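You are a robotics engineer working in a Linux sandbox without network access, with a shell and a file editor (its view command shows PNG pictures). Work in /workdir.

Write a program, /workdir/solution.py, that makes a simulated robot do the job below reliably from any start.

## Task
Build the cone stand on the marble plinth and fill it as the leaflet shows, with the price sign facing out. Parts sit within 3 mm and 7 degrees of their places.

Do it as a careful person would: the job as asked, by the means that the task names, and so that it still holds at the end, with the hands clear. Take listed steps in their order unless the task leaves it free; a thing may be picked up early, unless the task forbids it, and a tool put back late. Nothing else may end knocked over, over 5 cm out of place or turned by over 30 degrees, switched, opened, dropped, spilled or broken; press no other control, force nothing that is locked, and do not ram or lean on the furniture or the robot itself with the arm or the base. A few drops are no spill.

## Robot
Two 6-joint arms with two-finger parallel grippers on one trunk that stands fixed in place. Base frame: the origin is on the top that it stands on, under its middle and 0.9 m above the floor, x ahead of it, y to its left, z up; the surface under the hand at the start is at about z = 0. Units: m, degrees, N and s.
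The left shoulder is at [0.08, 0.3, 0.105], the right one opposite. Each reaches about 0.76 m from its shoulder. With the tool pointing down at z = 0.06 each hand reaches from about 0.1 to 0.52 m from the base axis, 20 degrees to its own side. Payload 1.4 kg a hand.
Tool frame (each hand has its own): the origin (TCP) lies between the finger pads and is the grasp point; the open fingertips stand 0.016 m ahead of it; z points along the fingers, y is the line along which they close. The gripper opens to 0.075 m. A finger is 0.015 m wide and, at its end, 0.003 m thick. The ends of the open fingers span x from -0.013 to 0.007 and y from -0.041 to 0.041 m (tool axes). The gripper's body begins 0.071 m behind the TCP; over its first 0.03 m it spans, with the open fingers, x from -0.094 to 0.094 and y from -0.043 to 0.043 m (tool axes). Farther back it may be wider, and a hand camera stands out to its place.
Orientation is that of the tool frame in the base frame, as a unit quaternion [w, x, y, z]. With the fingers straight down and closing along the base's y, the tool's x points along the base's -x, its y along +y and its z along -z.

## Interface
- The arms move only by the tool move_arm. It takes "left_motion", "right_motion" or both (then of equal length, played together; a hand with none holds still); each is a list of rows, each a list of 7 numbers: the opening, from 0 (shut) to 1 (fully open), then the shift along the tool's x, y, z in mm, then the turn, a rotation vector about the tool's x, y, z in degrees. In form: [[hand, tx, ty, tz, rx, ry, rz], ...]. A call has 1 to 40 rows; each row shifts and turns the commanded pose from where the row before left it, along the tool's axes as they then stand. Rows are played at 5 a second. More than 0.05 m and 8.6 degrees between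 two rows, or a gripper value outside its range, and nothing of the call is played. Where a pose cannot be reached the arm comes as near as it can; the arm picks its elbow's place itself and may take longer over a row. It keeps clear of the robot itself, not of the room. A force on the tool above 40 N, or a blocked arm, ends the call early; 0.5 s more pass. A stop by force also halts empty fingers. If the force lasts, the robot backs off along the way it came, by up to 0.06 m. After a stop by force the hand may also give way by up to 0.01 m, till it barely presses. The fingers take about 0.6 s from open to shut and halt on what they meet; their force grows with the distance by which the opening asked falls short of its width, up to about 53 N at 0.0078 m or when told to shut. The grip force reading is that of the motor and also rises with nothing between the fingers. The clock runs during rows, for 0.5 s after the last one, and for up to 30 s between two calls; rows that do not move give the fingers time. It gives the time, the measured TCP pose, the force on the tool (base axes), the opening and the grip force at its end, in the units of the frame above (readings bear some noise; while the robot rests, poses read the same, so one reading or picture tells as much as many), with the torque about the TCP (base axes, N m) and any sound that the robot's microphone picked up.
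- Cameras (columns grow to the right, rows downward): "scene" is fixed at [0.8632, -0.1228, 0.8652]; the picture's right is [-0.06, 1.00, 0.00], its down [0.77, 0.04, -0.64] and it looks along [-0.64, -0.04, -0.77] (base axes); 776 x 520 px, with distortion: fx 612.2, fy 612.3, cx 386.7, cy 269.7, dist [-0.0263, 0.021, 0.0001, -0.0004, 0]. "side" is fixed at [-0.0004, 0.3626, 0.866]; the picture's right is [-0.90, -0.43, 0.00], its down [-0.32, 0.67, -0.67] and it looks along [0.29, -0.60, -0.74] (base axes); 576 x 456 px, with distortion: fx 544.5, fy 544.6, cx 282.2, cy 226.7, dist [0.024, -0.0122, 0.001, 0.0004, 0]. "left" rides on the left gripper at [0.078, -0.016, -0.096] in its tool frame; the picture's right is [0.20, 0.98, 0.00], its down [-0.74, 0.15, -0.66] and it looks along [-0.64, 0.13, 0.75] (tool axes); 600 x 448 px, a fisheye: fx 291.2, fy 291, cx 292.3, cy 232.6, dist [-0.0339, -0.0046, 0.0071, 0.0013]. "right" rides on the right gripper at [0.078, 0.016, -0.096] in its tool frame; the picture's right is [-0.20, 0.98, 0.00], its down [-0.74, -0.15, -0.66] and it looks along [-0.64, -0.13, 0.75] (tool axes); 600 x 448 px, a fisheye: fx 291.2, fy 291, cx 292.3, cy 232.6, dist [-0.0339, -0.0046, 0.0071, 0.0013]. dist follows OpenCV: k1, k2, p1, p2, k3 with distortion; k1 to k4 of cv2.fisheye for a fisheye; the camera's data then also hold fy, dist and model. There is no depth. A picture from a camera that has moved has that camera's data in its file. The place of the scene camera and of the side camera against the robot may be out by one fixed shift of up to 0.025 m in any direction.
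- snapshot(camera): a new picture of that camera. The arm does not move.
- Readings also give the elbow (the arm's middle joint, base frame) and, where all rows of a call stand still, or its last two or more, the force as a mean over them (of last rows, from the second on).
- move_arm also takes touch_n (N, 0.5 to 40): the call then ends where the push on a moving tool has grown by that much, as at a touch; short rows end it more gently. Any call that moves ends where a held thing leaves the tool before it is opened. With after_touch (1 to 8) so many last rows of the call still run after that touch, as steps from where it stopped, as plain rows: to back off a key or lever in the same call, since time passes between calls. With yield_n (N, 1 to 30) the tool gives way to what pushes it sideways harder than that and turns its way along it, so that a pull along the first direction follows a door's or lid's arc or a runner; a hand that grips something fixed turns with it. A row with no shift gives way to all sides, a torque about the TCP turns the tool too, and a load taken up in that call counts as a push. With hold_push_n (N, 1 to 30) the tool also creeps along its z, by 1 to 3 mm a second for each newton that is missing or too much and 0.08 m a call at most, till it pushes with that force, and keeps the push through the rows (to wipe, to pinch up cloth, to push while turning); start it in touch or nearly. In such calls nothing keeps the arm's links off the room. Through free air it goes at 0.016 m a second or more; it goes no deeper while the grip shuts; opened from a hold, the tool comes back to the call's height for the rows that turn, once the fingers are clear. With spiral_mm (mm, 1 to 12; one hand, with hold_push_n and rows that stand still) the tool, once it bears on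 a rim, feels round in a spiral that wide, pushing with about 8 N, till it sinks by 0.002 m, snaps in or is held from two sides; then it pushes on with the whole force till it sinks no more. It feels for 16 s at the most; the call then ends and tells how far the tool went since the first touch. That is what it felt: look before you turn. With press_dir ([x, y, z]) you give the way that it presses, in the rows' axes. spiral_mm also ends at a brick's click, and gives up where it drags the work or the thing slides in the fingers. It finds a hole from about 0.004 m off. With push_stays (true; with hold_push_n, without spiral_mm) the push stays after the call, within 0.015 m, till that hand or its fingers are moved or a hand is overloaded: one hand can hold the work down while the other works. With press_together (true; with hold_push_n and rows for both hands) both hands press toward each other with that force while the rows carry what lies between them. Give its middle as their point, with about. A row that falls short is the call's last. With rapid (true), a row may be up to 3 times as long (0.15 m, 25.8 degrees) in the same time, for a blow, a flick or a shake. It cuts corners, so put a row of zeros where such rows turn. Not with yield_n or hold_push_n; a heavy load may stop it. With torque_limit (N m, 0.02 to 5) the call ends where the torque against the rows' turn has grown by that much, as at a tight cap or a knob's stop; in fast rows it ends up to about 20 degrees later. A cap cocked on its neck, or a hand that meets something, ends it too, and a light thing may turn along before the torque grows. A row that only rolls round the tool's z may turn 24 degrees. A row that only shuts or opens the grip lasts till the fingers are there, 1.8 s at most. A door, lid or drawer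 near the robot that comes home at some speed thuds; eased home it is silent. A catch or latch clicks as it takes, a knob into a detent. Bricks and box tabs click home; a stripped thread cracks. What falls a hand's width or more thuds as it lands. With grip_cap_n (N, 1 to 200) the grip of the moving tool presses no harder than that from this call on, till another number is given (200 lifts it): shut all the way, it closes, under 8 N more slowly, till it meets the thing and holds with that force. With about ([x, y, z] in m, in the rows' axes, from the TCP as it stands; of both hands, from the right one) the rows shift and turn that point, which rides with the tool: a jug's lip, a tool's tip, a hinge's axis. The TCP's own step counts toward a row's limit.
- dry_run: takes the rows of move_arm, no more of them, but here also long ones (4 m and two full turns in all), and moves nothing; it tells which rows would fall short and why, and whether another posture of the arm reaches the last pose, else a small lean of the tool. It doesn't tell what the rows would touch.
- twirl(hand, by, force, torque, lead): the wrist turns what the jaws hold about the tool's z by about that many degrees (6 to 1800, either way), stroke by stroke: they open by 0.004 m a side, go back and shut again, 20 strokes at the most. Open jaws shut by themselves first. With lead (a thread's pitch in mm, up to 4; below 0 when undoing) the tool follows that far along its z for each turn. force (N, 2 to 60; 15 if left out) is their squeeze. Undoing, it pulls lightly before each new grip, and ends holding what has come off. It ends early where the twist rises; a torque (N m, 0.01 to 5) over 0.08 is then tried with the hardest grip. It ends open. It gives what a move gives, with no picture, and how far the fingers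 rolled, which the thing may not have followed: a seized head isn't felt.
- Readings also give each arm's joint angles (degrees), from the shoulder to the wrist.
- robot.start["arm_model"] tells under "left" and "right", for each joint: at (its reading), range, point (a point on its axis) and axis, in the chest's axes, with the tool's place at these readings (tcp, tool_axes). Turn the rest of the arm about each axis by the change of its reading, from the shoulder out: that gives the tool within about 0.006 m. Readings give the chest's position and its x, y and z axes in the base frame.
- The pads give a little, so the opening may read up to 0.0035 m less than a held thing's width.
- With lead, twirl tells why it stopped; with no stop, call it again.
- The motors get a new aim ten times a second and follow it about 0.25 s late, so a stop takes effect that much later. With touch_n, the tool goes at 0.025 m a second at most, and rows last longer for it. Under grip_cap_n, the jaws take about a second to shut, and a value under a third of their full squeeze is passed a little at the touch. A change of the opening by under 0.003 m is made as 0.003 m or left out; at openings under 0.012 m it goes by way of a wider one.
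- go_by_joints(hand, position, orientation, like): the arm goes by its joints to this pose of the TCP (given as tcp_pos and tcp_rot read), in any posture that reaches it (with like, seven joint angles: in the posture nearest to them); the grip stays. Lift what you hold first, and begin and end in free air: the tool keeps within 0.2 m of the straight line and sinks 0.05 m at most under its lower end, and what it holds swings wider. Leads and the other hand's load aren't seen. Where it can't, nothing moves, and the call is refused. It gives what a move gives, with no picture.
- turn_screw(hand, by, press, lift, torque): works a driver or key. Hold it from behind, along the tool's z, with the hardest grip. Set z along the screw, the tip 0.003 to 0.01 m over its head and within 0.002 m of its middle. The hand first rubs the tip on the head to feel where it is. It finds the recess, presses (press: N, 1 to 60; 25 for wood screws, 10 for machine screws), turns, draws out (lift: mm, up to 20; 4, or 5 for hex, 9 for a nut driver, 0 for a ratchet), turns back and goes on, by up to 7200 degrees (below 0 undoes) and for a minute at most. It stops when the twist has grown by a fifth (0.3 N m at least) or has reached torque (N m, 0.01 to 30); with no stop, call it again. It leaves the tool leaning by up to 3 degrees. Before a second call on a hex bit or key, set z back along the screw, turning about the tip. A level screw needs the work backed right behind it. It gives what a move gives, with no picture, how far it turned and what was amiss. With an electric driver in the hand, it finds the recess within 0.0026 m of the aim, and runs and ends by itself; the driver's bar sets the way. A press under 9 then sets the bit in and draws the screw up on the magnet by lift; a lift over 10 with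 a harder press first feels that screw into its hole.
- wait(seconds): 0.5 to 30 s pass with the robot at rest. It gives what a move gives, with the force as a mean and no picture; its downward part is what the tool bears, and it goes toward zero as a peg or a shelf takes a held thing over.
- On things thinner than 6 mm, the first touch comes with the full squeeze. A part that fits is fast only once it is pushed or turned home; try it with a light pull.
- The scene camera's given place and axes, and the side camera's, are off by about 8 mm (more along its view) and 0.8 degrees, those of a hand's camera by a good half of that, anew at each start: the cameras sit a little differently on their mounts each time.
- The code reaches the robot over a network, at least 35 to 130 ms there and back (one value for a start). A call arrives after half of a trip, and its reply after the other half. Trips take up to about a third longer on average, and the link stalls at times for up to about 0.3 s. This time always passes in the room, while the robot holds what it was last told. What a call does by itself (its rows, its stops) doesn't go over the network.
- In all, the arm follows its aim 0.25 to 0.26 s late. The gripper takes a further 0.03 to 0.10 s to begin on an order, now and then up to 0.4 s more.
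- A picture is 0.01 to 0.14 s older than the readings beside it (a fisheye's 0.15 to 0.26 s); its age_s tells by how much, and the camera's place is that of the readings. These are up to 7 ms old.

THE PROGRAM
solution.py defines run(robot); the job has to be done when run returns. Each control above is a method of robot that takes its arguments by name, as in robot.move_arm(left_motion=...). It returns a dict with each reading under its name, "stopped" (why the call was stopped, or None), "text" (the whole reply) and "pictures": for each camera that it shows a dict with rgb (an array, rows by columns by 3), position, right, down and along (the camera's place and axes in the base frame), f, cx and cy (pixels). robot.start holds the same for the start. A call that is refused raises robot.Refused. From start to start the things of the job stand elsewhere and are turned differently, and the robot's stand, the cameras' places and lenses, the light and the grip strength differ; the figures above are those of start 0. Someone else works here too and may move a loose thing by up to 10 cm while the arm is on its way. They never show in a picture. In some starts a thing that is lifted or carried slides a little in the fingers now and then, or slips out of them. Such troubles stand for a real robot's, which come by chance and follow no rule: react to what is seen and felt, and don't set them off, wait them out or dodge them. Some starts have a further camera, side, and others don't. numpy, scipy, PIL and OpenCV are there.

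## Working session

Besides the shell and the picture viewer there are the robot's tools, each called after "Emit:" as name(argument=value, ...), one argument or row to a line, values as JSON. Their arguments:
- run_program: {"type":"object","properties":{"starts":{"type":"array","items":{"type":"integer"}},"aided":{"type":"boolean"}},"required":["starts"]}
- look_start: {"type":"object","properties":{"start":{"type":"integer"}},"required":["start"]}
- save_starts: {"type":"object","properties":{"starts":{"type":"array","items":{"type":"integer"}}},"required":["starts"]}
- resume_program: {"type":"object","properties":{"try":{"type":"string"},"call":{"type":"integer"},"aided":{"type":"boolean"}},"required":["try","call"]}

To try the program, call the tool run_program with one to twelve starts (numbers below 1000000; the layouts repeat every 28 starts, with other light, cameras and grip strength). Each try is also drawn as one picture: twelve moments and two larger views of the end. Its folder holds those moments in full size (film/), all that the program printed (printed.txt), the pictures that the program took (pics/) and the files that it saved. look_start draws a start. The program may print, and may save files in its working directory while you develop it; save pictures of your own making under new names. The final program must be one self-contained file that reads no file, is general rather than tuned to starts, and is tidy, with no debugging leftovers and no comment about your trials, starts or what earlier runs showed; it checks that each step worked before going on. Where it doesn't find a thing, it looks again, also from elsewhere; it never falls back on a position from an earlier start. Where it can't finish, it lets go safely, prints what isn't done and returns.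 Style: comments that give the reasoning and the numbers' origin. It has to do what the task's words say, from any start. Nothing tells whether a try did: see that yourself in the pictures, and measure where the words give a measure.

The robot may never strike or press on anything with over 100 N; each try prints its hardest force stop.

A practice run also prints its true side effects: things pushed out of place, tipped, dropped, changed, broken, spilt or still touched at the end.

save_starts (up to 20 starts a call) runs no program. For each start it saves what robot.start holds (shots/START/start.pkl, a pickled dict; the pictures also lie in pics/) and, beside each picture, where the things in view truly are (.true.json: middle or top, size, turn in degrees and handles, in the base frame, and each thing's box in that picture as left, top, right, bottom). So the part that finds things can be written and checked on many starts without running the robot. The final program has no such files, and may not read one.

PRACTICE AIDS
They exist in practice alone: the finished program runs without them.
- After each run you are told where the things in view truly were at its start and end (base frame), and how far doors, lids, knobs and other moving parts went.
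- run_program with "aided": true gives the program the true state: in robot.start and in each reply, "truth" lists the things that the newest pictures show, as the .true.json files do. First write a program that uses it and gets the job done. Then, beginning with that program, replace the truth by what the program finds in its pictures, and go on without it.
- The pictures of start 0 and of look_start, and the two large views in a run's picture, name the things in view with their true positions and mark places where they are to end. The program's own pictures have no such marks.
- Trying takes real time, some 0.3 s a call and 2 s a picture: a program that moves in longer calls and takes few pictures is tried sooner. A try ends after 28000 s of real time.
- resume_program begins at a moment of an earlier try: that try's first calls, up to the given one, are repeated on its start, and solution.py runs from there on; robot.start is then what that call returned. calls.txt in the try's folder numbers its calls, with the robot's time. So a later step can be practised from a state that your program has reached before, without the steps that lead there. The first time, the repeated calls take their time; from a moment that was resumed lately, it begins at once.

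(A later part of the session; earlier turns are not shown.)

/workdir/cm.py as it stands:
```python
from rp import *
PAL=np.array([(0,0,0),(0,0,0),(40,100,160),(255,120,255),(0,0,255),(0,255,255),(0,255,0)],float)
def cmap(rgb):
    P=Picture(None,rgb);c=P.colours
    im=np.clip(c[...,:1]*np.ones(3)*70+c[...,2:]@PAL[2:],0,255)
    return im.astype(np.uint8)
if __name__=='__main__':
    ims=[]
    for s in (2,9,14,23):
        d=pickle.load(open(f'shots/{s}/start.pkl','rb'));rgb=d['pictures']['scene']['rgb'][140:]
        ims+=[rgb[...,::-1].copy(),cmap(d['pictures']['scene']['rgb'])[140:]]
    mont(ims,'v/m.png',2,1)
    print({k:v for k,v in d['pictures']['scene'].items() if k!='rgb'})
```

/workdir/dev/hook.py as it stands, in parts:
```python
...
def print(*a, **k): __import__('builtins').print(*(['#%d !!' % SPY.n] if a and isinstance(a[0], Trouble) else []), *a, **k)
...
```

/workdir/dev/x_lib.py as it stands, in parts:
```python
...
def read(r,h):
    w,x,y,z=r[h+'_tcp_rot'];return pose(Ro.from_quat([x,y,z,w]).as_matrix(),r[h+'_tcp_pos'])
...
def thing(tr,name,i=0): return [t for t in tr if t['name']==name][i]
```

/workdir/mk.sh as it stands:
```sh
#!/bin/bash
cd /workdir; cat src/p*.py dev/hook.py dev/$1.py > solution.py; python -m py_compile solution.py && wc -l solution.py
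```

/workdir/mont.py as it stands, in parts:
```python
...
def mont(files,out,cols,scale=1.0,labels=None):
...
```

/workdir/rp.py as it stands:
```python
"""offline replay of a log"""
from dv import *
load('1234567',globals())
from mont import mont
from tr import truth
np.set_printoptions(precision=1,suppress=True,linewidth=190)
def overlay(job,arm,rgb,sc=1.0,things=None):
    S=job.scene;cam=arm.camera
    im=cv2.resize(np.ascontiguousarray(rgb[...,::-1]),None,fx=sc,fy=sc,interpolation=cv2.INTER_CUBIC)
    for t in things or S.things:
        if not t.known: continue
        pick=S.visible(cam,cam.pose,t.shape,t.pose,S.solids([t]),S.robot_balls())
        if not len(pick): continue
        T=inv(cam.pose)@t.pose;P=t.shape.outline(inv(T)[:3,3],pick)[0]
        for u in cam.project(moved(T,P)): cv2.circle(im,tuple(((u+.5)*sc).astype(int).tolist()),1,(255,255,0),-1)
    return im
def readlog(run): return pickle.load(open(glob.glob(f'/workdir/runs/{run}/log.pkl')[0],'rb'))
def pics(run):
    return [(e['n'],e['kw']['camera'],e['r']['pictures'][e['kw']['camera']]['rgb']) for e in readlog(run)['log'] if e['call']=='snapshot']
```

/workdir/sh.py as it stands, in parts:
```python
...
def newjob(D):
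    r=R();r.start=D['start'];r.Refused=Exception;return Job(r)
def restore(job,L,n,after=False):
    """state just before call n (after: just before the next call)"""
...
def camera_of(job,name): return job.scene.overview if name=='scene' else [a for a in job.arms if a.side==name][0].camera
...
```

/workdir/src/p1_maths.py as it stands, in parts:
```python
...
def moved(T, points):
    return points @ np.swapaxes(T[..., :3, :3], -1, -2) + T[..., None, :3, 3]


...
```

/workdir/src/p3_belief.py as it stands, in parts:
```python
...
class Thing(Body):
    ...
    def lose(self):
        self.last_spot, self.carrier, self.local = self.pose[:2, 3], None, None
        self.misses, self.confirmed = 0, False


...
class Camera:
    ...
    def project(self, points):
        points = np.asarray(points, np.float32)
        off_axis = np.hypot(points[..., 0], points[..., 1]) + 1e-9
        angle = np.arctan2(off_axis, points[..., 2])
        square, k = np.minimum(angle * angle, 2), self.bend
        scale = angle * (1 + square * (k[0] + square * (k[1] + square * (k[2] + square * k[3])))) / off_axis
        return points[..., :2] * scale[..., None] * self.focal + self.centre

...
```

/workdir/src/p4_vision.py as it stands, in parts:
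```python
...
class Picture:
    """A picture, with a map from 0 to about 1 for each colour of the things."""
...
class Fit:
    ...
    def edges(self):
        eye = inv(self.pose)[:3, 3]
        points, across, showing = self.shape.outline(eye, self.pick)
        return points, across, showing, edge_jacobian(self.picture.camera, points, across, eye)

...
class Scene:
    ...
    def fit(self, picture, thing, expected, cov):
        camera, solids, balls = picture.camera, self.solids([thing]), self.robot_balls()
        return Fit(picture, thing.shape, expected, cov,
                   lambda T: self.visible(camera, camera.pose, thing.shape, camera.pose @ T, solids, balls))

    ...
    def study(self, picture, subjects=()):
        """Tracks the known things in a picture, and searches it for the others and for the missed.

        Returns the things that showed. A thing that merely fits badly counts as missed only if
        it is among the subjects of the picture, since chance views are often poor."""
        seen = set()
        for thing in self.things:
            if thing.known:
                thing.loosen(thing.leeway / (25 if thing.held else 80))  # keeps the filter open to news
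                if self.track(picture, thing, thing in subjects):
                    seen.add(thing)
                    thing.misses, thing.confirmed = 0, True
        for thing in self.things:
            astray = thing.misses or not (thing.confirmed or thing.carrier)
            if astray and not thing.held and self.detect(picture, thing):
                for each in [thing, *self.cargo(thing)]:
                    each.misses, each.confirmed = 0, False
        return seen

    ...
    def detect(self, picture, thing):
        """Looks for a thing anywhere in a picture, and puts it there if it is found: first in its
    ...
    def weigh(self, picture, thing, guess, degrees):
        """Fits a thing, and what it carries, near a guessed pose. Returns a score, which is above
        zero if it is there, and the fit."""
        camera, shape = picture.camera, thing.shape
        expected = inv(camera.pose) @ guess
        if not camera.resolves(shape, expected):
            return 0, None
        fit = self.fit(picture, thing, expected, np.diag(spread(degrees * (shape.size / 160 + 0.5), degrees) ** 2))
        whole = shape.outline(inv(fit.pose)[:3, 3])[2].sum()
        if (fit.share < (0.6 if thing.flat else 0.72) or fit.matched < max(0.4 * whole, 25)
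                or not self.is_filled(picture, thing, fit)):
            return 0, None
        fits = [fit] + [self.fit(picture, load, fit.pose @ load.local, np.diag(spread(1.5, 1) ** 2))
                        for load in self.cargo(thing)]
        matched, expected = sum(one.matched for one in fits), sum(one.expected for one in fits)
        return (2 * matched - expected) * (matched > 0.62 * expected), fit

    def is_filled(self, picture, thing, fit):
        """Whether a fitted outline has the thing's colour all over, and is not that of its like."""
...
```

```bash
                thing.lose()
                raise Trouble(f'the {thing.name} slipped out of the fingers')
            if stop:
                return stop

    def set_gap(self, arm, gap, **options):
        arm.grip = gap / GAP_OPEN
        self.play(arm, [], rest=4, **options)

    def relax(self, arm):
        """Takes the command back to where the tool is, so that it stops pushing."""
        self.play(arm, straight(arm.command, arm.read)[1:], rest=1)
        arm.strain(3)

    def travel(self, arm, goal, margin=15):
        """Goes round all that is known to a posture."""
        planner = Planner(self.scene, arm)
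        path = planner.route(goal, max(arm.gap, arm.grip * GAP_OPEN), margin)
        commands = []
        for a, b in zip(path, path[1:]):
            steps = planner.between(a, b, 16 if arm.held else 20)[1:]
            commands += [arm.reading_for(posture) for posture in [*steps, b]]  # pauses at corners
        stop = self.play(arm, [*straight(arm.command, arm.reading_for(path[0]))[1:], *commands])
        if arm.held:
            arm.held.loosen(arm.held.leeway / 3)
        if stop:
            raise Trouble(f'the {arm.side} arm stopped on its way: {stop}')
        # Summed over many rows, the robot's command drifts from this copy of it. In free air the
        # reading scatters round the command, so it sets the copy right little by little.
        arm.command = arm.command @ motion(step_between(arm.command, arm.read) / 5)

    def glide(self, arm, tool, step_mm=7, **options):
        """Moves the tool straight to a true pose nearby.

        The soft joints lag behind their command by about the same amount there as here, so the
        command moves by just the change that the readings are to make."""
        posture = arm.posture(tool)
        if arm.room(posture) < 0:
            raise Trouble(f'the {arm.side} arm cannot reach where it should go')
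        goal = arm.reading_for(posture)
        command = pose(arm.command[:3, :3] @ arm.read[:3, :3].T @ goal[:3, :3],
                       arm.command[:3, 3] - arm.read[:3, 3] + goal[:3, 3])
        return self.play(arm, straight(arm.command, command, step_mm)[1:], **options)

    def steer(self, arm, aim, points, tolerance, subjects):
        """Brings the tool to aim(), a pose that hangs on what is believed, looking as it goes.

        The joints stick and slip by some 0.2 degrees, so each move ends about a millimetre off,
        at random: it is repeated until these points of the tool happen to be within tolerance.
        Returns the things that the last pictures showed."""
        def error():
            tool = aim()
            return max(norm((moved(tool, points) - moved(arm.pose, points)) * [1, 1, 0.6], axis=1).max(),
                       0.5 * tolerance * norm(step_between(arm.pose, tool)[3:]) / DEG)

        free_lag = (arm.command - arm.read)[:3, 3]
        for _ in range(3):
            for attempt in range(7):
                if error() < tolerance * (1 + 0.08 * attempt):
                    break
                stop = self.glide(arm, aim())
                if stop or norm((arm.command - arm.read)[:3, 3] - free_lag) > 12:  # about 12 N
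                    self.relax(arm)
                    raise Trouble(f'the {arm.side} hand is held up: {stop or "something is in its way"}')
            seen = self.look_on(arm, subjects)
            if error() < 1.5 * tolerance or not all(self.is_sure(thing) for thing in subjects):
                break
        return seen

    @staticmethod
    def is_sure(thing):
        """Whether a thing can be relied on to be where it is believed; one poor picture is forgiven."""
        return thing.known and thing.confirmed and thing.misses < 2

    def park(self, arm):
        """Folds an empty arm up at its own side, out of the other's way."""
        posture = np.array([65 if arm.side == 'left' else -65, -25, 10, -45, 0, 0]) * DEG
        if arm is self.watcher:
            self.watcher = None
        if not arm.held and abs(arm.posture(arm.pose) - posture).max() > 8 * DEG:
            self.travel(arm, posture)

    def look(self, camera, subjects=()):
        """Takes a picture and studies it; returns the things that showed."""
        shot = self.robot.snapshot(camera=camera.name)['pictures'][camera.name]
        return self.scene.study(Picture(camera, shot['rgb']), subjects)

    def look_on(self, arm, subjects):
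        """Looks at an arm's work with its own camera, and with the watcher's if there is one."""
        seen = self.look(arm.camera, subjects)
        return seen | self.look(self.watcher.camera, subjects) if self.watcher else seen

    def go_to_view(self, arm, target, distances, worth, margin=20):
        """Goes to the view of a point that is worth most, the nearer first if all else is equal."""
        planner, here = Planner(self.scene, arm), arm.posture(arm.pose)
        postures = planner.views(target, distances, margin)
        values = [worth(planner, posture) - norm((posture - here) * planner.LEVERS) / 1500 for posture in postures]
        for best in np.argsort(values)[::-1][:3]:
            try:
                self.travel(arm, postures[best], margin)
                return True
            except Trouble as trouble:
                print(trouble)
        return False

    def inspect(self, arm, things, distances=(140, 250)):
        """Looks at things from where that teaches most; returns the things that showed."""
        target = np.mean([moved(thing.pose, thing.shape.balls[:, :3]).mean(0) for thing in things], 0)
        if self.go_to_view(arm, target, distances, lambda planner, posture: planner.lesson(posture, things)):
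            return self.look(arm.camera, things[:1])
        return set()

    def arm_for(self, spot, rank=0):
        """The arm that is nearest to a spot (or the farther one), once the other has made room."""
        arm = sorted(self.arms, key=lambda arm: norm(arm.base[:2, 3] - spot[:2]))[rank]
        self.park(self.other(arm))
        return arm

    def survey(self, spot):
        """Takes a picture of a spot's surroundings."""
        arm = self.arm_for(spot)
        patch = np.c_[np.vstack([disc(radius, *spot)[::4] for radius in (50, 110, 170)]), np.full(48, 30)]
        if self.go_to_view(arm, np.r_[spot, 20], (260, 400),
                           lambda planner, posture: 10 * planner.coverage(posture, patch), 25):
            self.look(arm.camera)

    def overlook(self):
        for arm in self.arms:
            self.park(arm)
        self.look(self.scene.overview)

    def locate(self, thing):
        """Makes sure by a close look where a thing is. If it is not where it was, the search
        begins with the overview and goes on round that place, in ever wider circles."""
        last = thing.pose[:2, 3] if thing.known else thing.last_spot
        spots = sorted(self.SPOTS, key=lambda spot: norm(spot - last))
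        searches = [None, last, last, *spots[:4], None, last, *spots]
        fruitless = 0
        while True:
            if thing.known and thing.misses < 2 and fruitless < 4:
                if thing in self.inspect(self.arm_for(thing.pose[:3, 3], int(fruitless == 2)), [thing]):
                    return
                fruitless += 1
                continue
            if not searches:
                raise Trouble(f'the {thing.name} cannot be found')
            spot, fruitless = searches.pop(0), 2 * (fruitless > 0)
            self.overlook() if spot is None else self.survey(spot)
E
cat > src/p7_job.py <<'E'


# ---------------------------------------------------------------- the job

def level(x, y, z, yaw_deg=0):
    return shift(x, y, z) @ turn(Z, yaw_deg * DEG)


class Seat:
    """A place for a thing, on a carrier or on the table. The thing comes down to it from above.

    depth: how long the tab and its slot overlap; 0 for a loose fit.
    stages: the heights at which the hand halts to look and to correct.
    releases: the heights at which it may let go, where there is no room to go all the way."""

    def __init__(self, carrier, local, depth=0, stages=(25, 8), releases=(0,)):
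        self.carrier, self.local, self.depth, self.releases = carrier, local, depth, releases
        self.stages = (depth + 16, depth + 3.5) if depth else stages

    @property
    def pose(self):
        return self.carrier.pose @ self.local if self.carrier else self.local


# The next step with a thing: the tool's pose is that for taking it or, once it is held, for leaving it.
Step = collections.namedtuple('Step', 'score arm grasp tool seat')


class Job(Mover):
    FOOT, TAB = 13, 18  # the lengths of the parts' lower tabs and of an upright's upper one
    CONE_GRIP = 14  # N; enough for a cone's weight, and gentle on its paper

    def __init__(self, robot):
        super().__init__(robot)
        new = self.scene.new
        upright, shelf, sign = upright_shape(), shelf_shape(), sign_shape()
        cones = [ConeShape(colour) for colour in (RED, YELLOW, GREEN)]
        standard_grasps(upright, shelf, sign, cones)
        self.plinth = plinth = new('plinth', plinth_shape(), flat=True)
        self.parts_board = board = new('parts board', parts_board_shape(), flat=True)
        self.cone_board = new('cone board', cone_board_shape(), flat=True)
        self.leaflet = new('leaflet', leaflet_shape(), flat=True)
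        self.shelf = new('shelf', shelf)
        self.uprights = [new(f'{which} upright', upright) for which in ('first', 'second')]
        self.sign = new('price sign', sign)
        self.cones = [new(f'{name} cone', shape) for name, shape in zip(('red', 'yellow', 'green'), cones)]
        new('bottle cap', cap_shape(), flat=True)

        # Where the parts wait on their board, and where the leaflet has them.
        slots = [level(70, 10, HOLDER_TOP, 90), level(70, -80, HOLDER_TOP, 90), level(70, 100, HOLDER_TOP)]
        self.shelf.seats = [Seat(board, level(-50, 0, HOLDER_TOP + 4, 90), releases=(1,))]
        self.sign.seats = [Seat(board, slot @ way @ shift(0, 0, -SIGN_FOOT), self.FOOT)
                           for slot in slots[::-1] for way in (EYE, HALF_TURN)]
        for part, way in zip(self.uprights, (1, -1)):
            part.seats = [Seat(board, slot @ shift(0, 0, -UPRIGHT_FOOT), self.FOOT) for slot in slots[:2][::way]]
        for part in (self.shelf, self.sign, *self.uprights):
            part.put(board, part.seats[0].local, spread(1, 1))
        upright_z = PLINTH_TOP - UPRIGHT_FOOT
        self.end_slots = [Seat(plinth, level(x, ROW_Y, upright_z, 90), self.FOOT) for x in (-SLOT_X, SLOT_X)]
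        self.goals = dict(zip(self.uprights, self.end_slots))
        self.goals[self.shelf] = Seat(plinth, level(0, ROW_Y, upright_z + UPRIGHT_SHOULDER + 4), self.TAB)
        for cone, x in zip(self.cones, (-CONE_PITCH, 0, CONE_PITCH)):  # the tip stands in the plinth's hole
            self.goals[cone] = Seat(plinth, level(x, ROW_Y, 73), stages=(90, 26), releases=(1.5, 10))
        self.goals[self.sign] = Seat(plinth, level(0, SIGN_Y, PLINTH_TOP - SIGN_FOOT), self.FOOT, releases=(0, 7))
        for part, goal in self.goals.items():
            part.seats = part.seats + (self.end_slots if part in self.uprights else [goal])
        self.done, self.failures = set(), collections.Counter()

    # ---- getting to know the table and the arms

    def explore(self):
        """Finds all things. Until then the hands stay above the tallest loose thing, and short of
        the far side, where the leaflet and the bottle stand."""
        self.scene.keep_out = [Solid([[(150, 0), (900, 0), (900, 280), (575, 280), (490, 140), (150, 140)]], 2000, ON_EDGE)]
        for arm in self.arms:  # leaning the upper arm back lifts the hand straight off what lies under it
            postures = np.linspace(arm.q, arm.q - [0, 26 * DEG, 0, 0, 0, 0], 8)[1:]
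            self.play(arm, link_frames(SHOULDERS[arm.side], postures)[:, 6])
        self.overlook()
        wanted = [self.plinth, self.parts_board, self.cone_board, self.leaflet, *self.cones]
        spots = itertools.cycle(self.SPOTS)
        for count in range(3 * len(self.SPOTS)):
            unsure = [thing for thing in wanted if not thing.confirmed or thing.misses]
            if not unsure:
                self.scene.keep_out = [block((200, 2000, 230), (740, 0, 115))]
                return
            found = [thing for thing in unsure if thing.known and not thing.misses]
            self.survey(found[count % len(found)].pose[:2, 3] if found and count % 4 < 3 else next(spots))
        raise Trouble('not found: ' + ', '.join(thing.name for thing in unsure))

    def calibrate(self):
        """Lets each arm look at the plinth and at its own board from the most telling postures."""
        for arm in self.arms[::-1]:
            self.park(self.other(arm))
            board = min(self.parts_board, self.cone_board, key=lambda board: norm((board.pose - arm.base)[:2, 3]))
            for things in [[self.plinth]] * 4 + [[board, *self.scene.cargo(board)]] * 3:
                self.inspect(arm, things, (170, 330))

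    # ---- choosing how to bring a thing to its seat

    def lift(self, thing):
        """How far a thing has to go straight up to come clear of what holds it."""
        balls = moved_balls(thing.pose, thing.shape.balls)
        return next((height for height in (28, 40, 55, 70)
                     if self.scene.clearance(balls + [0, 0, height, 0], [thing]) > 5), 90)

    def prospects(self, arm, thing, seat, tools, widths):
        """For each grasp: the merit of leaving the thing at a seat, the tool's pose, and the release."""
        planner = Planner(self.scene, arm, [thing], alone=True)
        merits, poses = zip(*(planner.best_tools(thing.shape, shift(0, 0, release) @ seat.pose, tools, widths,
                                                 LEAVING, seat.stages[0] - release) for release in seat.releases))
        merits = np.array(merits) - 2 * np.arange(len(merits))[:, None]
        best, each = merits.argmax(0), np.arange(len(tools))
        return merits[best, each], np.array(poses)[best, each], np.array(seat.releases)[best]

    def held_prospect(self, thing, seat):
        arm = thing.carrier
        return [each[0] for each in self.prospects(arm, thing, seat, inv(thing.local)[None], np.array([arm.gap]))]

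    def is_free(self, seat, thing):
        return all(norm((part.pose - seat.pose)[:2, 3]) > 20
                   for part in (self.sign, *self.uprights) if part.known and part is not thing)

    def stopovers(self, thing):
        """Seats where a thing can be left and taken anew: those on the parts board, then bare spots."""
        yield from (seat for seat in thing.seats if seat.carrier is self.parts_board and self.is_free(seat, thing))
        others = [(solid, inv(frame)) for solid, frame in self.scene.solids([thing])]
        boards = self.parts_board, self.cone_board
        for _ in range(1500):
            rests = thing.shape.rests[:1] if thing in self.cones else thing.shape.rests
            T = level(RANDOM.uniform(170, 470), RANDOM.uniform(*sorted(board.pose[1, 3] for board in boards)), 0,
                      RANDOM.uniform(0, 360)) @ RANDOM.choice(rests)
            balls = moved_balls(T, thing.shape.balls)
            on = [board for board in boards if (abs(moved(inv(board.pose), balls[:, :3])[:, :2]) < [122, 132]).all()]
            floors = [board.shape.solids[0] for board in on]
            T, balls = shift(0, 0, BOARD_TOP * len(on)) @ T, balls + [0, 0, BOARD_TOP * len(on), 0]
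            if all((solid.distance(moved(back, balls[:, :3])) > balls[:, 3] + 20).all()
                   for solid, back in others if not any(solid is floor for floor in floors)):
                yield Seat(None, T, releases=(1.5,))

    def plan(self, thing, goal, stopovers=()):
        """The best step to go on with: straight to the goal if that leaves room enough, or else
        to a stopover from which another grasp gets there."""
        grasps = thing.shape.grasps

        def all_grasps(seat):
            return {arm: self.prospects(arm, thing, seat, grasps.tools, grasps.widths)[0] for arm in self.arms}

        def score(merit, costs=grasps.costs):
            return np.minimum(merit, 4) + 0.3 * (merit - 2 * costs)

        def first_leg(seat, merits):
            if thing.held:
                merit, tool, _ = self.held_prospect(thing, seat)
                return Step(score(merit, 0) + 2, thing.carrier, None, tool, seat)
            steps = []
            for arm, (merit, tools) in taking.items():
                scores = score(np.minimum(merit, merits[arm]))
                steps.append(Step(scores.max(), arm, scores.argmax(), tools[scores.argmax()], seat))
            return max(steps, key=lambda step: step.score)

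        taking = {arm: Planner(self.scene, arm, [thing], alone=True).best_tools(
            thing.shape, thing.pose, grasps.tools, grasps.widths, TAKING, self.lift(thing))
            for arm in self.arms if not thing.held}
        leaving = all_grasps(goal)
        # No stopover can do better than the worse end of the way.
        bar = min(max((score(merit).max() for merit, _ in taking.values()), default=5),
                  max(score(merit).max() for merit in leaving.values()), 5) - 3
        best = first_leg(goal, leaving)
        for count, seat in enumerate(itertools.islice(stopovers, 40)):
            if best.score > bar - count / 10:
                break
            there = all_grasps(seat)
            onward = max(score(np.minimum(there[arm], leaving[arm])).max() for arm in self.arms)
            step = first_leg(seat, there)
            if min(step.score, onward) - 2 > best.score:
                best = step._replace(score=min(step.score, onward) - 2)
        return best

    # ---- taking and leaving

    def pick(self, thing, step):
        arm, width = step.arm, thing.shape.grasps.widths[step.grasp]
        relative, rise = inv(thing.pose) @ step.tool, self.lift(thing)
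        self.park(self.other(arm))
        self.set_gap(arm, opening(width, TAKING))
        self.travel(arm, arm.posture(step.tool @ shift(0, 0, -BACK_OFF)))
        self.look(arm.camera, [thing])
        tips = np.array([(0, -width / 2, 10), (0, width / 2, 10)])

        def aim(back):
            tool = thing.pose @ relative
            if not self.is_sure(thing) or norm((tool - step.tool)[:3, 3]) > 12:
                raise Trouble(f'the {thing.name} is no longer where it was')
            return tool @ shift(0, 0, -back)

        try:
            for back, tolerance in ((25, 2), (0, 1.2)):
                self.steer(arm, lambda: aim(back), tips, tolerance, [thing])
            before = aim(0)
            self.set_gap(arm, 0, grip_cap_n=self.CONE_GRIP if thing in self.cones else 200)
            if not max(width - 8, 2) < arm.gap < width + 5:
                raise Trouble(f'the fingers did not close on the {thing.name}')
        except Trouble:
            self.set_gap(arm, opening(width, TAKING))
            self.glide(arm, step.tool @ shift(0, 0, -BACK_OFF))
            raise
        # The pads centre and square the thing; only what is off within their plane stays so.
        off = step_between(before, arm.pose) * [1, 0, 1, 0, 1, 0]
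        thing.put(arm, inv(relative @ motion(off)), spread(1, (2, 1.5, 2)))
        arm.held, thing.misses = thing, 0
        self.glide(arm, shift(0, 0, rise) @ arm.pose, 4)
        self.look(arm.camera, [thing])

    def place(self, thing, seat):
        arm = thing.carrier
        _, tool, release = self.held_prospect(thing, seat)
        turned = inv(seat.pose) @ shift(0, 0, -release) @ tool @ thing.local  # the symmetry that was chosen
        subjects = [thing, seat.carrier] if seat.carrier else []
        points = thing.shape.balls[:, :3]
        heights = moved(seat.pose @ turned, points)[:, 2]
        lowest = points[heights < heights.min() + 5]

        def aim(height):
            now = shift(0, 0, height) @ seat.pose @ turned @ inv(thing.local)
            if not all(self.is_sure(each) for each in subjects) or norm((now - tool)[:2, 3]) > 30:
                raise Trouble(f'the {thing.name} or its seat is not where it should be')
            return now

        def come_to(height, tolerance):
            return self.steer(arm, lambda: aim(height), moved(thing.local, lowest), tolerance, subjects)

        self.park(self.other(arm))
        self.travel(arm, arm.posture(aim(seat.stages[0])))
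        seen = self.look(arm.camera, subjects)
        try:
            for attempt in range(5):
                if seat.depth and not self.watcher and (attempt or not seen >= set(subjects)):
                    self.watch(arm, subjects)
                come_to(seat.stages[0], 2)
                come_to(seat.stages[1], 0.7 if seat.depth else 1.5)
                if not seat.depth:
                    self.glide(arm, aim(release), 4)
                    break
                self.glide(arm, aim(release - 1 if release else -8), 3)  # a push of some 8 N
                if attempt >= 2 and (arm.pose - aim(release))[2, 3] > 3:
                    self.play(arm, [], hold_push_n=10, spiral_mm=4, press_dir=(-arm.pose[2, :3]).tolist())
                self.relax(arm)
                thing.loosen(thing.leeway / 4)
                self.look_on(arm, subjects)
                if self.offset(thing, seat)[0] < release + 3:
                    break
                self.back_up(arm, seat)
            else:
                raise Trouble(f'the {thing.name} does not go into its place')
        except Trouble:
            if arm.held:
                self.back_up(arm, seat)
            raise
        self.park(self.other(arm))
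        arm.held = None
        thing.put(seat.carrier, seat.local @ turned, spread((1.5, 1.5, 3), 3))
        self.set_gap(arm, opening(max(arm.gap, 6), LEAVING))
        self.glide(arm, arm.pose @ shift(0, 0, -BACK_OFF))
        self.look(arm.camera, [thing])

    def back_up(self, arm, seat):
        """Lifts the held thing straight out of its seat."""
        self.glide(arm, shift(0, 0, max(seat.stages[0] - (arm.held.pose - seat.pose)[2, 3], 0)) @ arm.pose, 4)
        arm.strain(1.5)

    def watch(self, arm, things):
        """Brings the other hand's camera to where it sees both the held thing and its seat."""
        if self.inspect(self.other(arm), things, (170, 300)):
            self.watcher = self.other(arm)

    # ---- checking, and the order of the work

    def offset(self, thing, seat):
        """How far (mm) and by what angle a thing is from a seat, up to its symmetries."""
        steps = np.array([step_between(seat.pose @ symmetry, thing.pose) for symmetry in thing.shape.symmetries])
        if thing in self.cones:
            steps[:, 5] = 0
        return norm(steps[0, :3]), norm(steps[:, 3:], axis=1).min()

    def check(self, thing):
        """Looks whether a thing sits in its place. A near miss gets a second and a third look."""
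        self.done.discard(thing)
        for _ in range(3):
            self.locate(thing)
            if thing in self.uprights:
                nearest = min(self.end_slots, key=lambda slot: self.offset(thing, slot))
                if self.offset(thing, nearest)[0] < 20:
                    self.goals[thing] = nearest
            distance, angle = self.offset(thing, self.goals[thing])
            if distance < 2.4 and angle < 5.5 * DEG:  # a little within the task's 3 mm and 7 degrees
                thing.hand_over(self.plinth, spread(0.5, 1))
                self.done.add(thing)
            if thing in self.done or distance > 8:
                break
            thing.loosen(thing.leeway / 2)
        return thing in self.done

    def next_part(self):
        """The part that the leaflet's order calls for; None when all are done."""
        held = [arm.held for arm in self.arms if arm.held]
        if held:
            return held[0]
        uprights = [upright for upright in self.uprights if upright not in self.done]
        if uprights:  # either may go into either slot
            taken = [self.goals[upright] for upright in self.uprights if upright in self.done]
            for upright in uprights:
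                if not self.is_sure(upright) and self.check(upright):
                    return self.next_part()
            pairs = [(upright, slot) for upright in uprights for slot in self.end_slots if slot not in taken]
            upright, self.goals[upright] = max(pairs, key=lambda pair: self.plan(*pair).score - self.failures[pair[0]])
            return upright
        red, yellow, green = self.cones  # the middle one goes in best while it has no neighbours
        cones = sorted([yellow, red, green], key=lambda cone: self.failures[cone])
        return next((part for part in [self.shelf, *cones, self.sign] if part not in self.done), None)

    def advance(self, thing):
        """Takes a thing to its place or to a stopover, and checks the outcome."""
        for other in self.scene.things:  # whatever has been moved may be in the way
            if other.confirmed and other.misses > 1 and not other.held and other is not thing:
                self.check(other) if other in self.done else self.locate(other)
        if not self.is_sure(self.plinth):
            self.locate(self.plinth)
        if not thing.held and self.check(thing):
            return
        goal, stopovers = self.goals[thing], []
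        while True:
            step = self.plan(thing, goal, itertools.chain(stopovers, self.stopovers(thing)))
            # A cone that lies awkwardly waits for its turn to come again: the others may make room.
            if step.score < (-4 * self.failures[thing] if thing in self.cones and not thing.held else -15):
                raise Trouble(f'no good grasp brings the {thing.name} on')
            try:
                if thing.held:
                    self.place(thing, step.seat)
                    break
                self.pick(thing, step)
                stopovers = [step.seat]
            except Trouble:
                if thing.held or self.is_sure(thing):
                    step.arm.setbacks.append(step.tool)
                raise
        if step.seat is goal and not self.check(thing):
            raise Trouble(f'the {thing.name} has not stayed in its place')

    def review(self):
        """Looks the finished stand over; a part that does not show in its place is checked by itself."""
        parts, seen = list(self.goals), set()
        for part in parts:
            part.loosen(part.leeway / 3)
        for _ in range(3):
            seen |= self.inspect(self.arm_for(self.plinth.pose[:3, 3]), [self.plinth, *parts], (190, 300))
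        for part in parts:
            if part not in seen or not self.is_sure(part) or self.offset(part, self.goals[part])[0] > 2.4:
                self.check(part)

    def build(self):
        self.explore()
        self.calibrate()
        for _ in range(60):
            thing = None
            try:
                thing = self.next_part()
                if thing:
                    self.advance(thing)
                else:
                    self.review()
                    if self.done >= set(self.goals):
                        return
            except Trouble as trouble:
                print(trouble)
                self.failures[thing] += 1
                if self.failures[thing] > 10:
                    return

    def finish(self):
        """Puts down whatever is still held, takes the hands away and tells what is not done."""
        for arm in self.arms:
            try:
                if arm.held:
                    seats = itertools.islice(self.stopovers(arm.held), 60)
                    self.place(arm.held, max(seats, key=lambda seat: self.held_prospect(arm.held, seat)[0]))
                self.park(arm)
            except Trouble as trouble:
                print(trouble)
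        missing = [part.name for part in self.goals if part not in self.done]
        print('Not in place: ' + ', '.join(missing) if missing else 'The stand is built and filled.')


def run(robot):
    job = Job(robot)
    try:
        job.build()
    except Trouble as trouble:
        print(trouble)
    job.finish()
E
sed -i 's/^import itertools$/import collections\nimport itertools/' src/p1_maths.py
python - <<'E'
s=open('/workdir/dev/hook.py').read()
s=s.replace("s.seats","s.goals").replace("s.offset(t, s.goals[t].pose)","s.offset(t, s.goals[t])")
s=s.replace("e['over'] = s.job.scene.overview.local","e['over'] = s.job.scene.overview.local; e['flags'] = {t.name: (t.misses, t.confirmed) for t in s.job.scene.things}; e['grip'] = {a.side: a.grip for a in s.job.arms}; e['done'] = [t.name for t in s.job.done]; e['slots'] = [s.job.end_slots.index(s.job.goals[u]) for u in s.job.uprights]")
i=s.index("def on_pick");j=s.index("wrap('calibrate'")
s=s[:i]+'''def on_pick(s, t, st):
    s.picks += 1; G = t.shape.grasps; g = st.grasp
    say('PICK', t.name, st.arm.side, 'at', t.pose[:3, 3], 'grasp', G.tools[g][:3, 3], 'y', G.tools[g][:3, 1], 'z', G.tools[g][:3, 2], 'w', G.widths[g], 'tool z', st.tool[:3, 2], 'lift', s.lift(t))
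wrap('pick', on_pick, lambda s, r, dt, t, st: say('  held gap %.1f grip %.0f' % (st.arm.gap, SPY.last[st.arm.side + '_grip_force'])))
wrap('place', lambda s, t, seat: say('PLACE', t.name, 'goal' if seat is s.goals.get(t) else 'stopover', seat.pose[:3, 3], 'release', s.held_prospect(t, seat)[2]))
wrap('plan', None, lambda s, r, dt, t, goal, *a: a and say('plan', t.name, '%.1f' % r[0], r[1].side, 'direct' if r[4] is goal else 'via', '%.0fs' % dt))
wrap('check', None, lambda s, r, dt, t: s.offset(t, s.goals[t])[0] < 40 and say('sits', t.name, r, min((vec(s.goals[t].pose, t.pose @ y) for y in t.shape.symmetries), key=lambda v: norm(v[3:]))))
wrap('watch', lambda s, *a: say('WATCH'))
wrap('review', lambda s: say('REVIEW'))
'''+s[j:]
s=s.replace("        main(job)\n","        try: main(job)\n        except Trouble as t: print(t)\n        job.finish()\n")
s=s.replace("FITS = []; NOTES","def print(*a, **k): __import__('builtins').print(*(['#%d !!' % SPY.n] if a and isinstance(a[0], Trouble) else []), *a, **k)\nFITS = []; NOTES")
s=s.replace("max(('%d/%d' % (f.matched, f.expected) for f in FITS if f.thing is t), key=lambda x: eval(x + '.001'))","max(('%d/%d' % (f.matched, f.expected) for f in FITS if f.thing is t), key=lambda x: eval('2*' + x.replace('/', '-')))")
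open('/workdir/dev/hook.py','w').write(s)
E
./mk.sh m3;  export OMP_NUM_THREADS=1 OPENBLAS_NUM_THREADS=1; timeout 40 python fake.py 0 2>&1 | grep -v TEXT | head -12
```

```text
1980 solution.py
#6 17s look s DET[pl [ 261.5 -116.8    0. ] 170/170] DET[pabo [ 279.2 -468.8   -0. ] 109/120] DET[cobo [444.6 162.6  -0. ] 129/144] DET[reco [351.6 246.9  26.6] 48/54] DET[yeco [319.5  46.9  27.2] 85/93] DET[grco [472.   93.8  16.8] 85/89]
#9 25s look r pl?23/170(19)>21/170(18) pabo-11/69(6)>11/70(8) fiup-6/111(6)>12/110(60) prsi-20/71(3)>17/69(2) yeco-0/63(0)>0/63(0)
#14 42s look l cobo?20/153(2)>21/145(6) reco-3/80(15)>5/85(19) yeco-0/85(0)>0/85(0) grco-0/69(0)>0/68(0) DET[fiup [469.1 140.4  17.3] 82/107] DET[reco [555.8  99.7  24.2] 49/52]
#16 46s look l cobo-11/120(0)>9/117(0) fiup-0/56(0)>0/56(0) reco-0/77(0)>0/77(0) yeco-0/59(0)>0/60(0) grco-0/88(0)>0/89(0)
#21 66s look r pl?14/88(6)>12/116(6) pabo-2/62(0)>1/62(0) cobo?14/101(7)>10/100(11) sh?40/140(12)>36/140(9) reco-0/78(0)>0/79(0) grco-0/69(0)>0/69(0) DET[prsi [521.8  54.5  22.2] 43/46]
```

```bash
cd /workdir; python - <<'E'
def sub(f,a,b,n=1):
    s=open(f).read(); assert s.count(a)>=1,(f,a); assert n==0 or s.count(a)==n,(f,a,s.count(a)); open(f,'w').write(s.replace(a,b))
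f='src/p4_vision.py'
sub(f,"astray = thing.misses or not (thing.confirmed or thing.carrier)","astray = thing.misses + (thing in subjects) > 1 or not (thing.confirmed or thing.carrier)")
E
export OMP_NUM_THREADS=1 OPENBLAS_NUM_THREADS=1; cat > t14.py <<'E'
"""false positives: search logged pictures for things that are shown elsewhere / not there"""
from sh import *
D=readlog(sys.argv[1]);L=D['log'];job=newjob(D);S=job.scene;ims=[];res={}
snaps=[e for e in L[60:-1] if e['call']=='snapshot'][::int(sys.argv[2])]
t0=time.time()
for e in snaps:
    c=e['kw']['camera'];rgb=e['r']['pictures'][c]['rgb']
    for t in (job.uprights[0],job.sign,job.shelf,job.cones[0],job.cones[1]):
        restore(job,L,e['n'],True)
        if t.held: continue
        cam=camera_of(job,c);P=Picture(cam,rgb);true=t.pose;t.lose();t.seats=[]
        if S.detect(P,t):
            d=norm((t.pose-true)[:3,3]);res.setdefault(t.name,[]).append(int(d))
            if d>25 and len(ims)<9:
                im=overlay(job,type('A',(),dict(camera=cam)),rgb,.8,[t]);cv2.putText(im,'%d %s'%(e['n'],t.name),(5,20),0,.7,(0,255,255),2);ims.append(im)
print(len(snaps),time.time()-t0,res)
if ims: mont(ims,'v/m.png',3)
E
python t14.py 010_start5 5
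```

```text
32 164.37431359291077 {'shelf': [0, 10, 44, 2, 0, 0, 350, 78, 0, 591, 579, 610, 541], 'red cone': [7, 55, 3, 6, 2, 8, 6, 7, 15, 16, 8, 6, 6, 0, 1, 0, 14, 11, 23, 3], 'price sign': [177, 289, 578, 163, 148, 605, 182, 677, 692, 749, 208, 128, 564, 545, 577], 'yellow cone': [0, 0, 0, 0, 1, 0, 0, 1, 12, 386, 16]}
```

View /workdir/v/m.png

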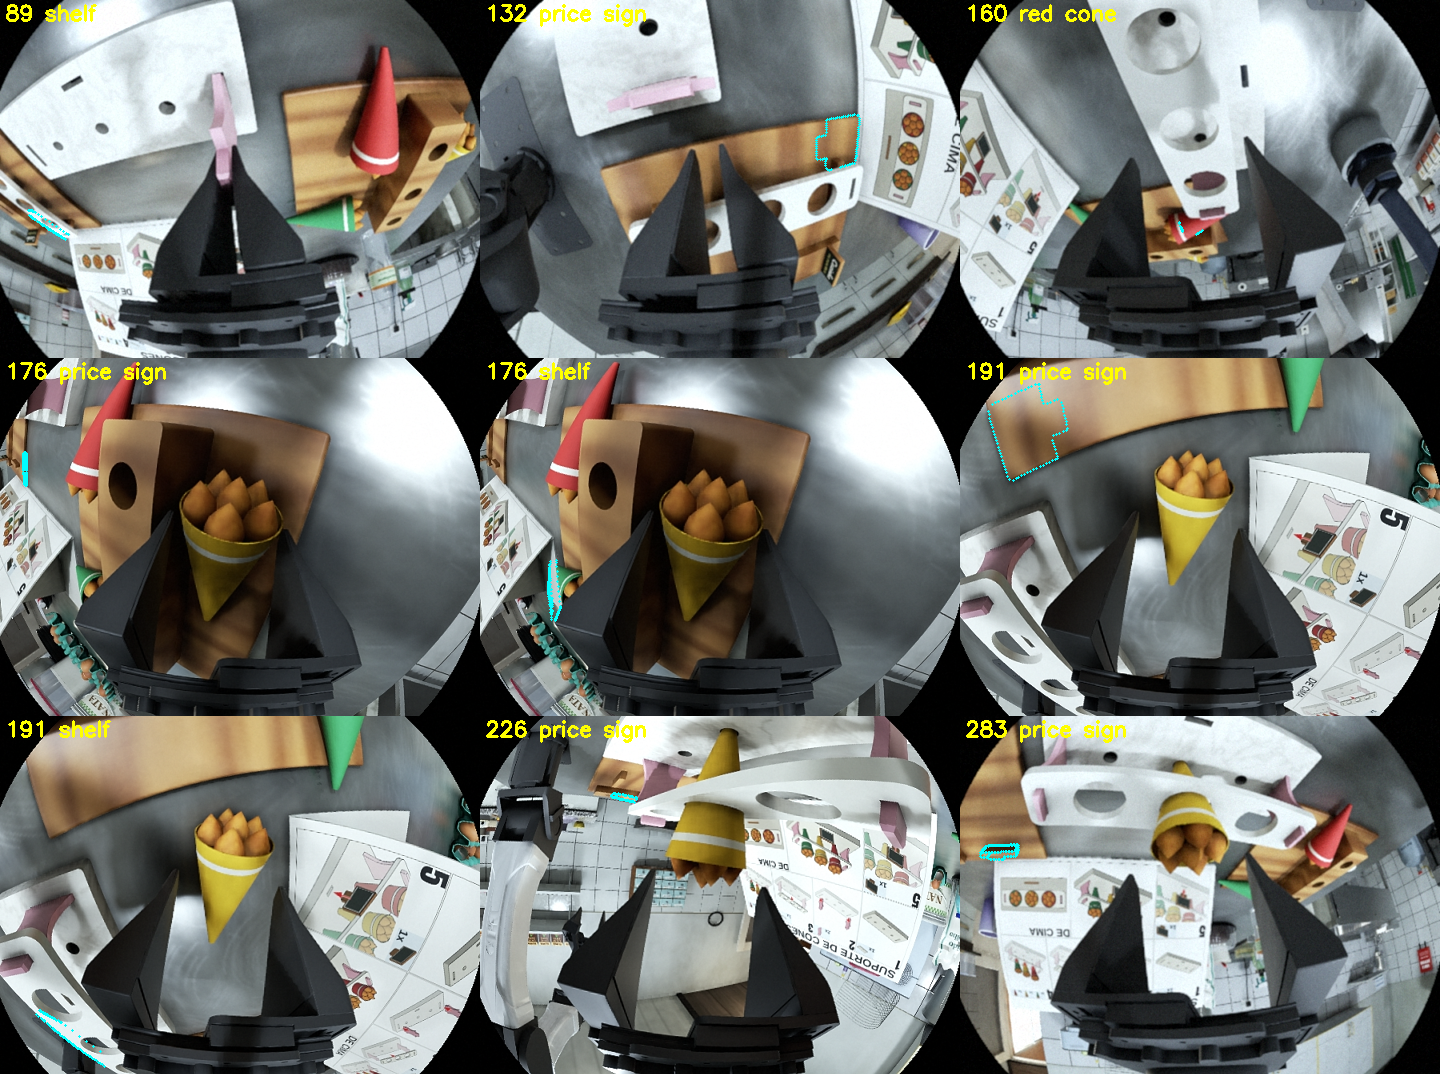

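```bash
cd /workdir; python - <<'E'
def sub(f,a,b,n=1):
    s=open(f).read(); assert s.count(a)>=1,(f,a); assert n==0 or s.count(a)==n,(f,a,s.count(a)); open(f,'w').write(s.replace(a,b))
f='src/p4_vision.py'
sub(f,"""        if (fit.share < (0.6 if thing.flat else 0.72) or fit.matched < max(0.4 * whole, 25)
                or not self.is_filled(picture, thing, fit)):
            return 0, None
""","""        if fit.matched < max((0.6 if thing.flat else 0.74) * fit.expected, 0.4 * whole, 25):
            return 0, None
        pixels = camera.project(moved(fit.pose, fit.edges()[0]))
        breadth = np.sqrt(np.linalg.eigvalsh(np.cov(pixels.T))[0])  # seen edge-on, it would fit any straight edge
        if breadth < 3.5 + shape.size / 100 or not self.is_filled(picture, thing, fit):
            return 0, None
""")
E
./mk.sh m3; export OMP_NUM_THREADS=1 OPENBLAS_NUM_THREADS=1; python t14.py 010_start5 8
```

```text
1983 solution.py
20 105.43382477760315 {'shelf': [0, 0, 0, 132], 'red cone': [7, 3, 3, 3, 3, 4, 5, 0], 'price sign': [548], 'yellow cone': [0, 0, 0, 2]}
```

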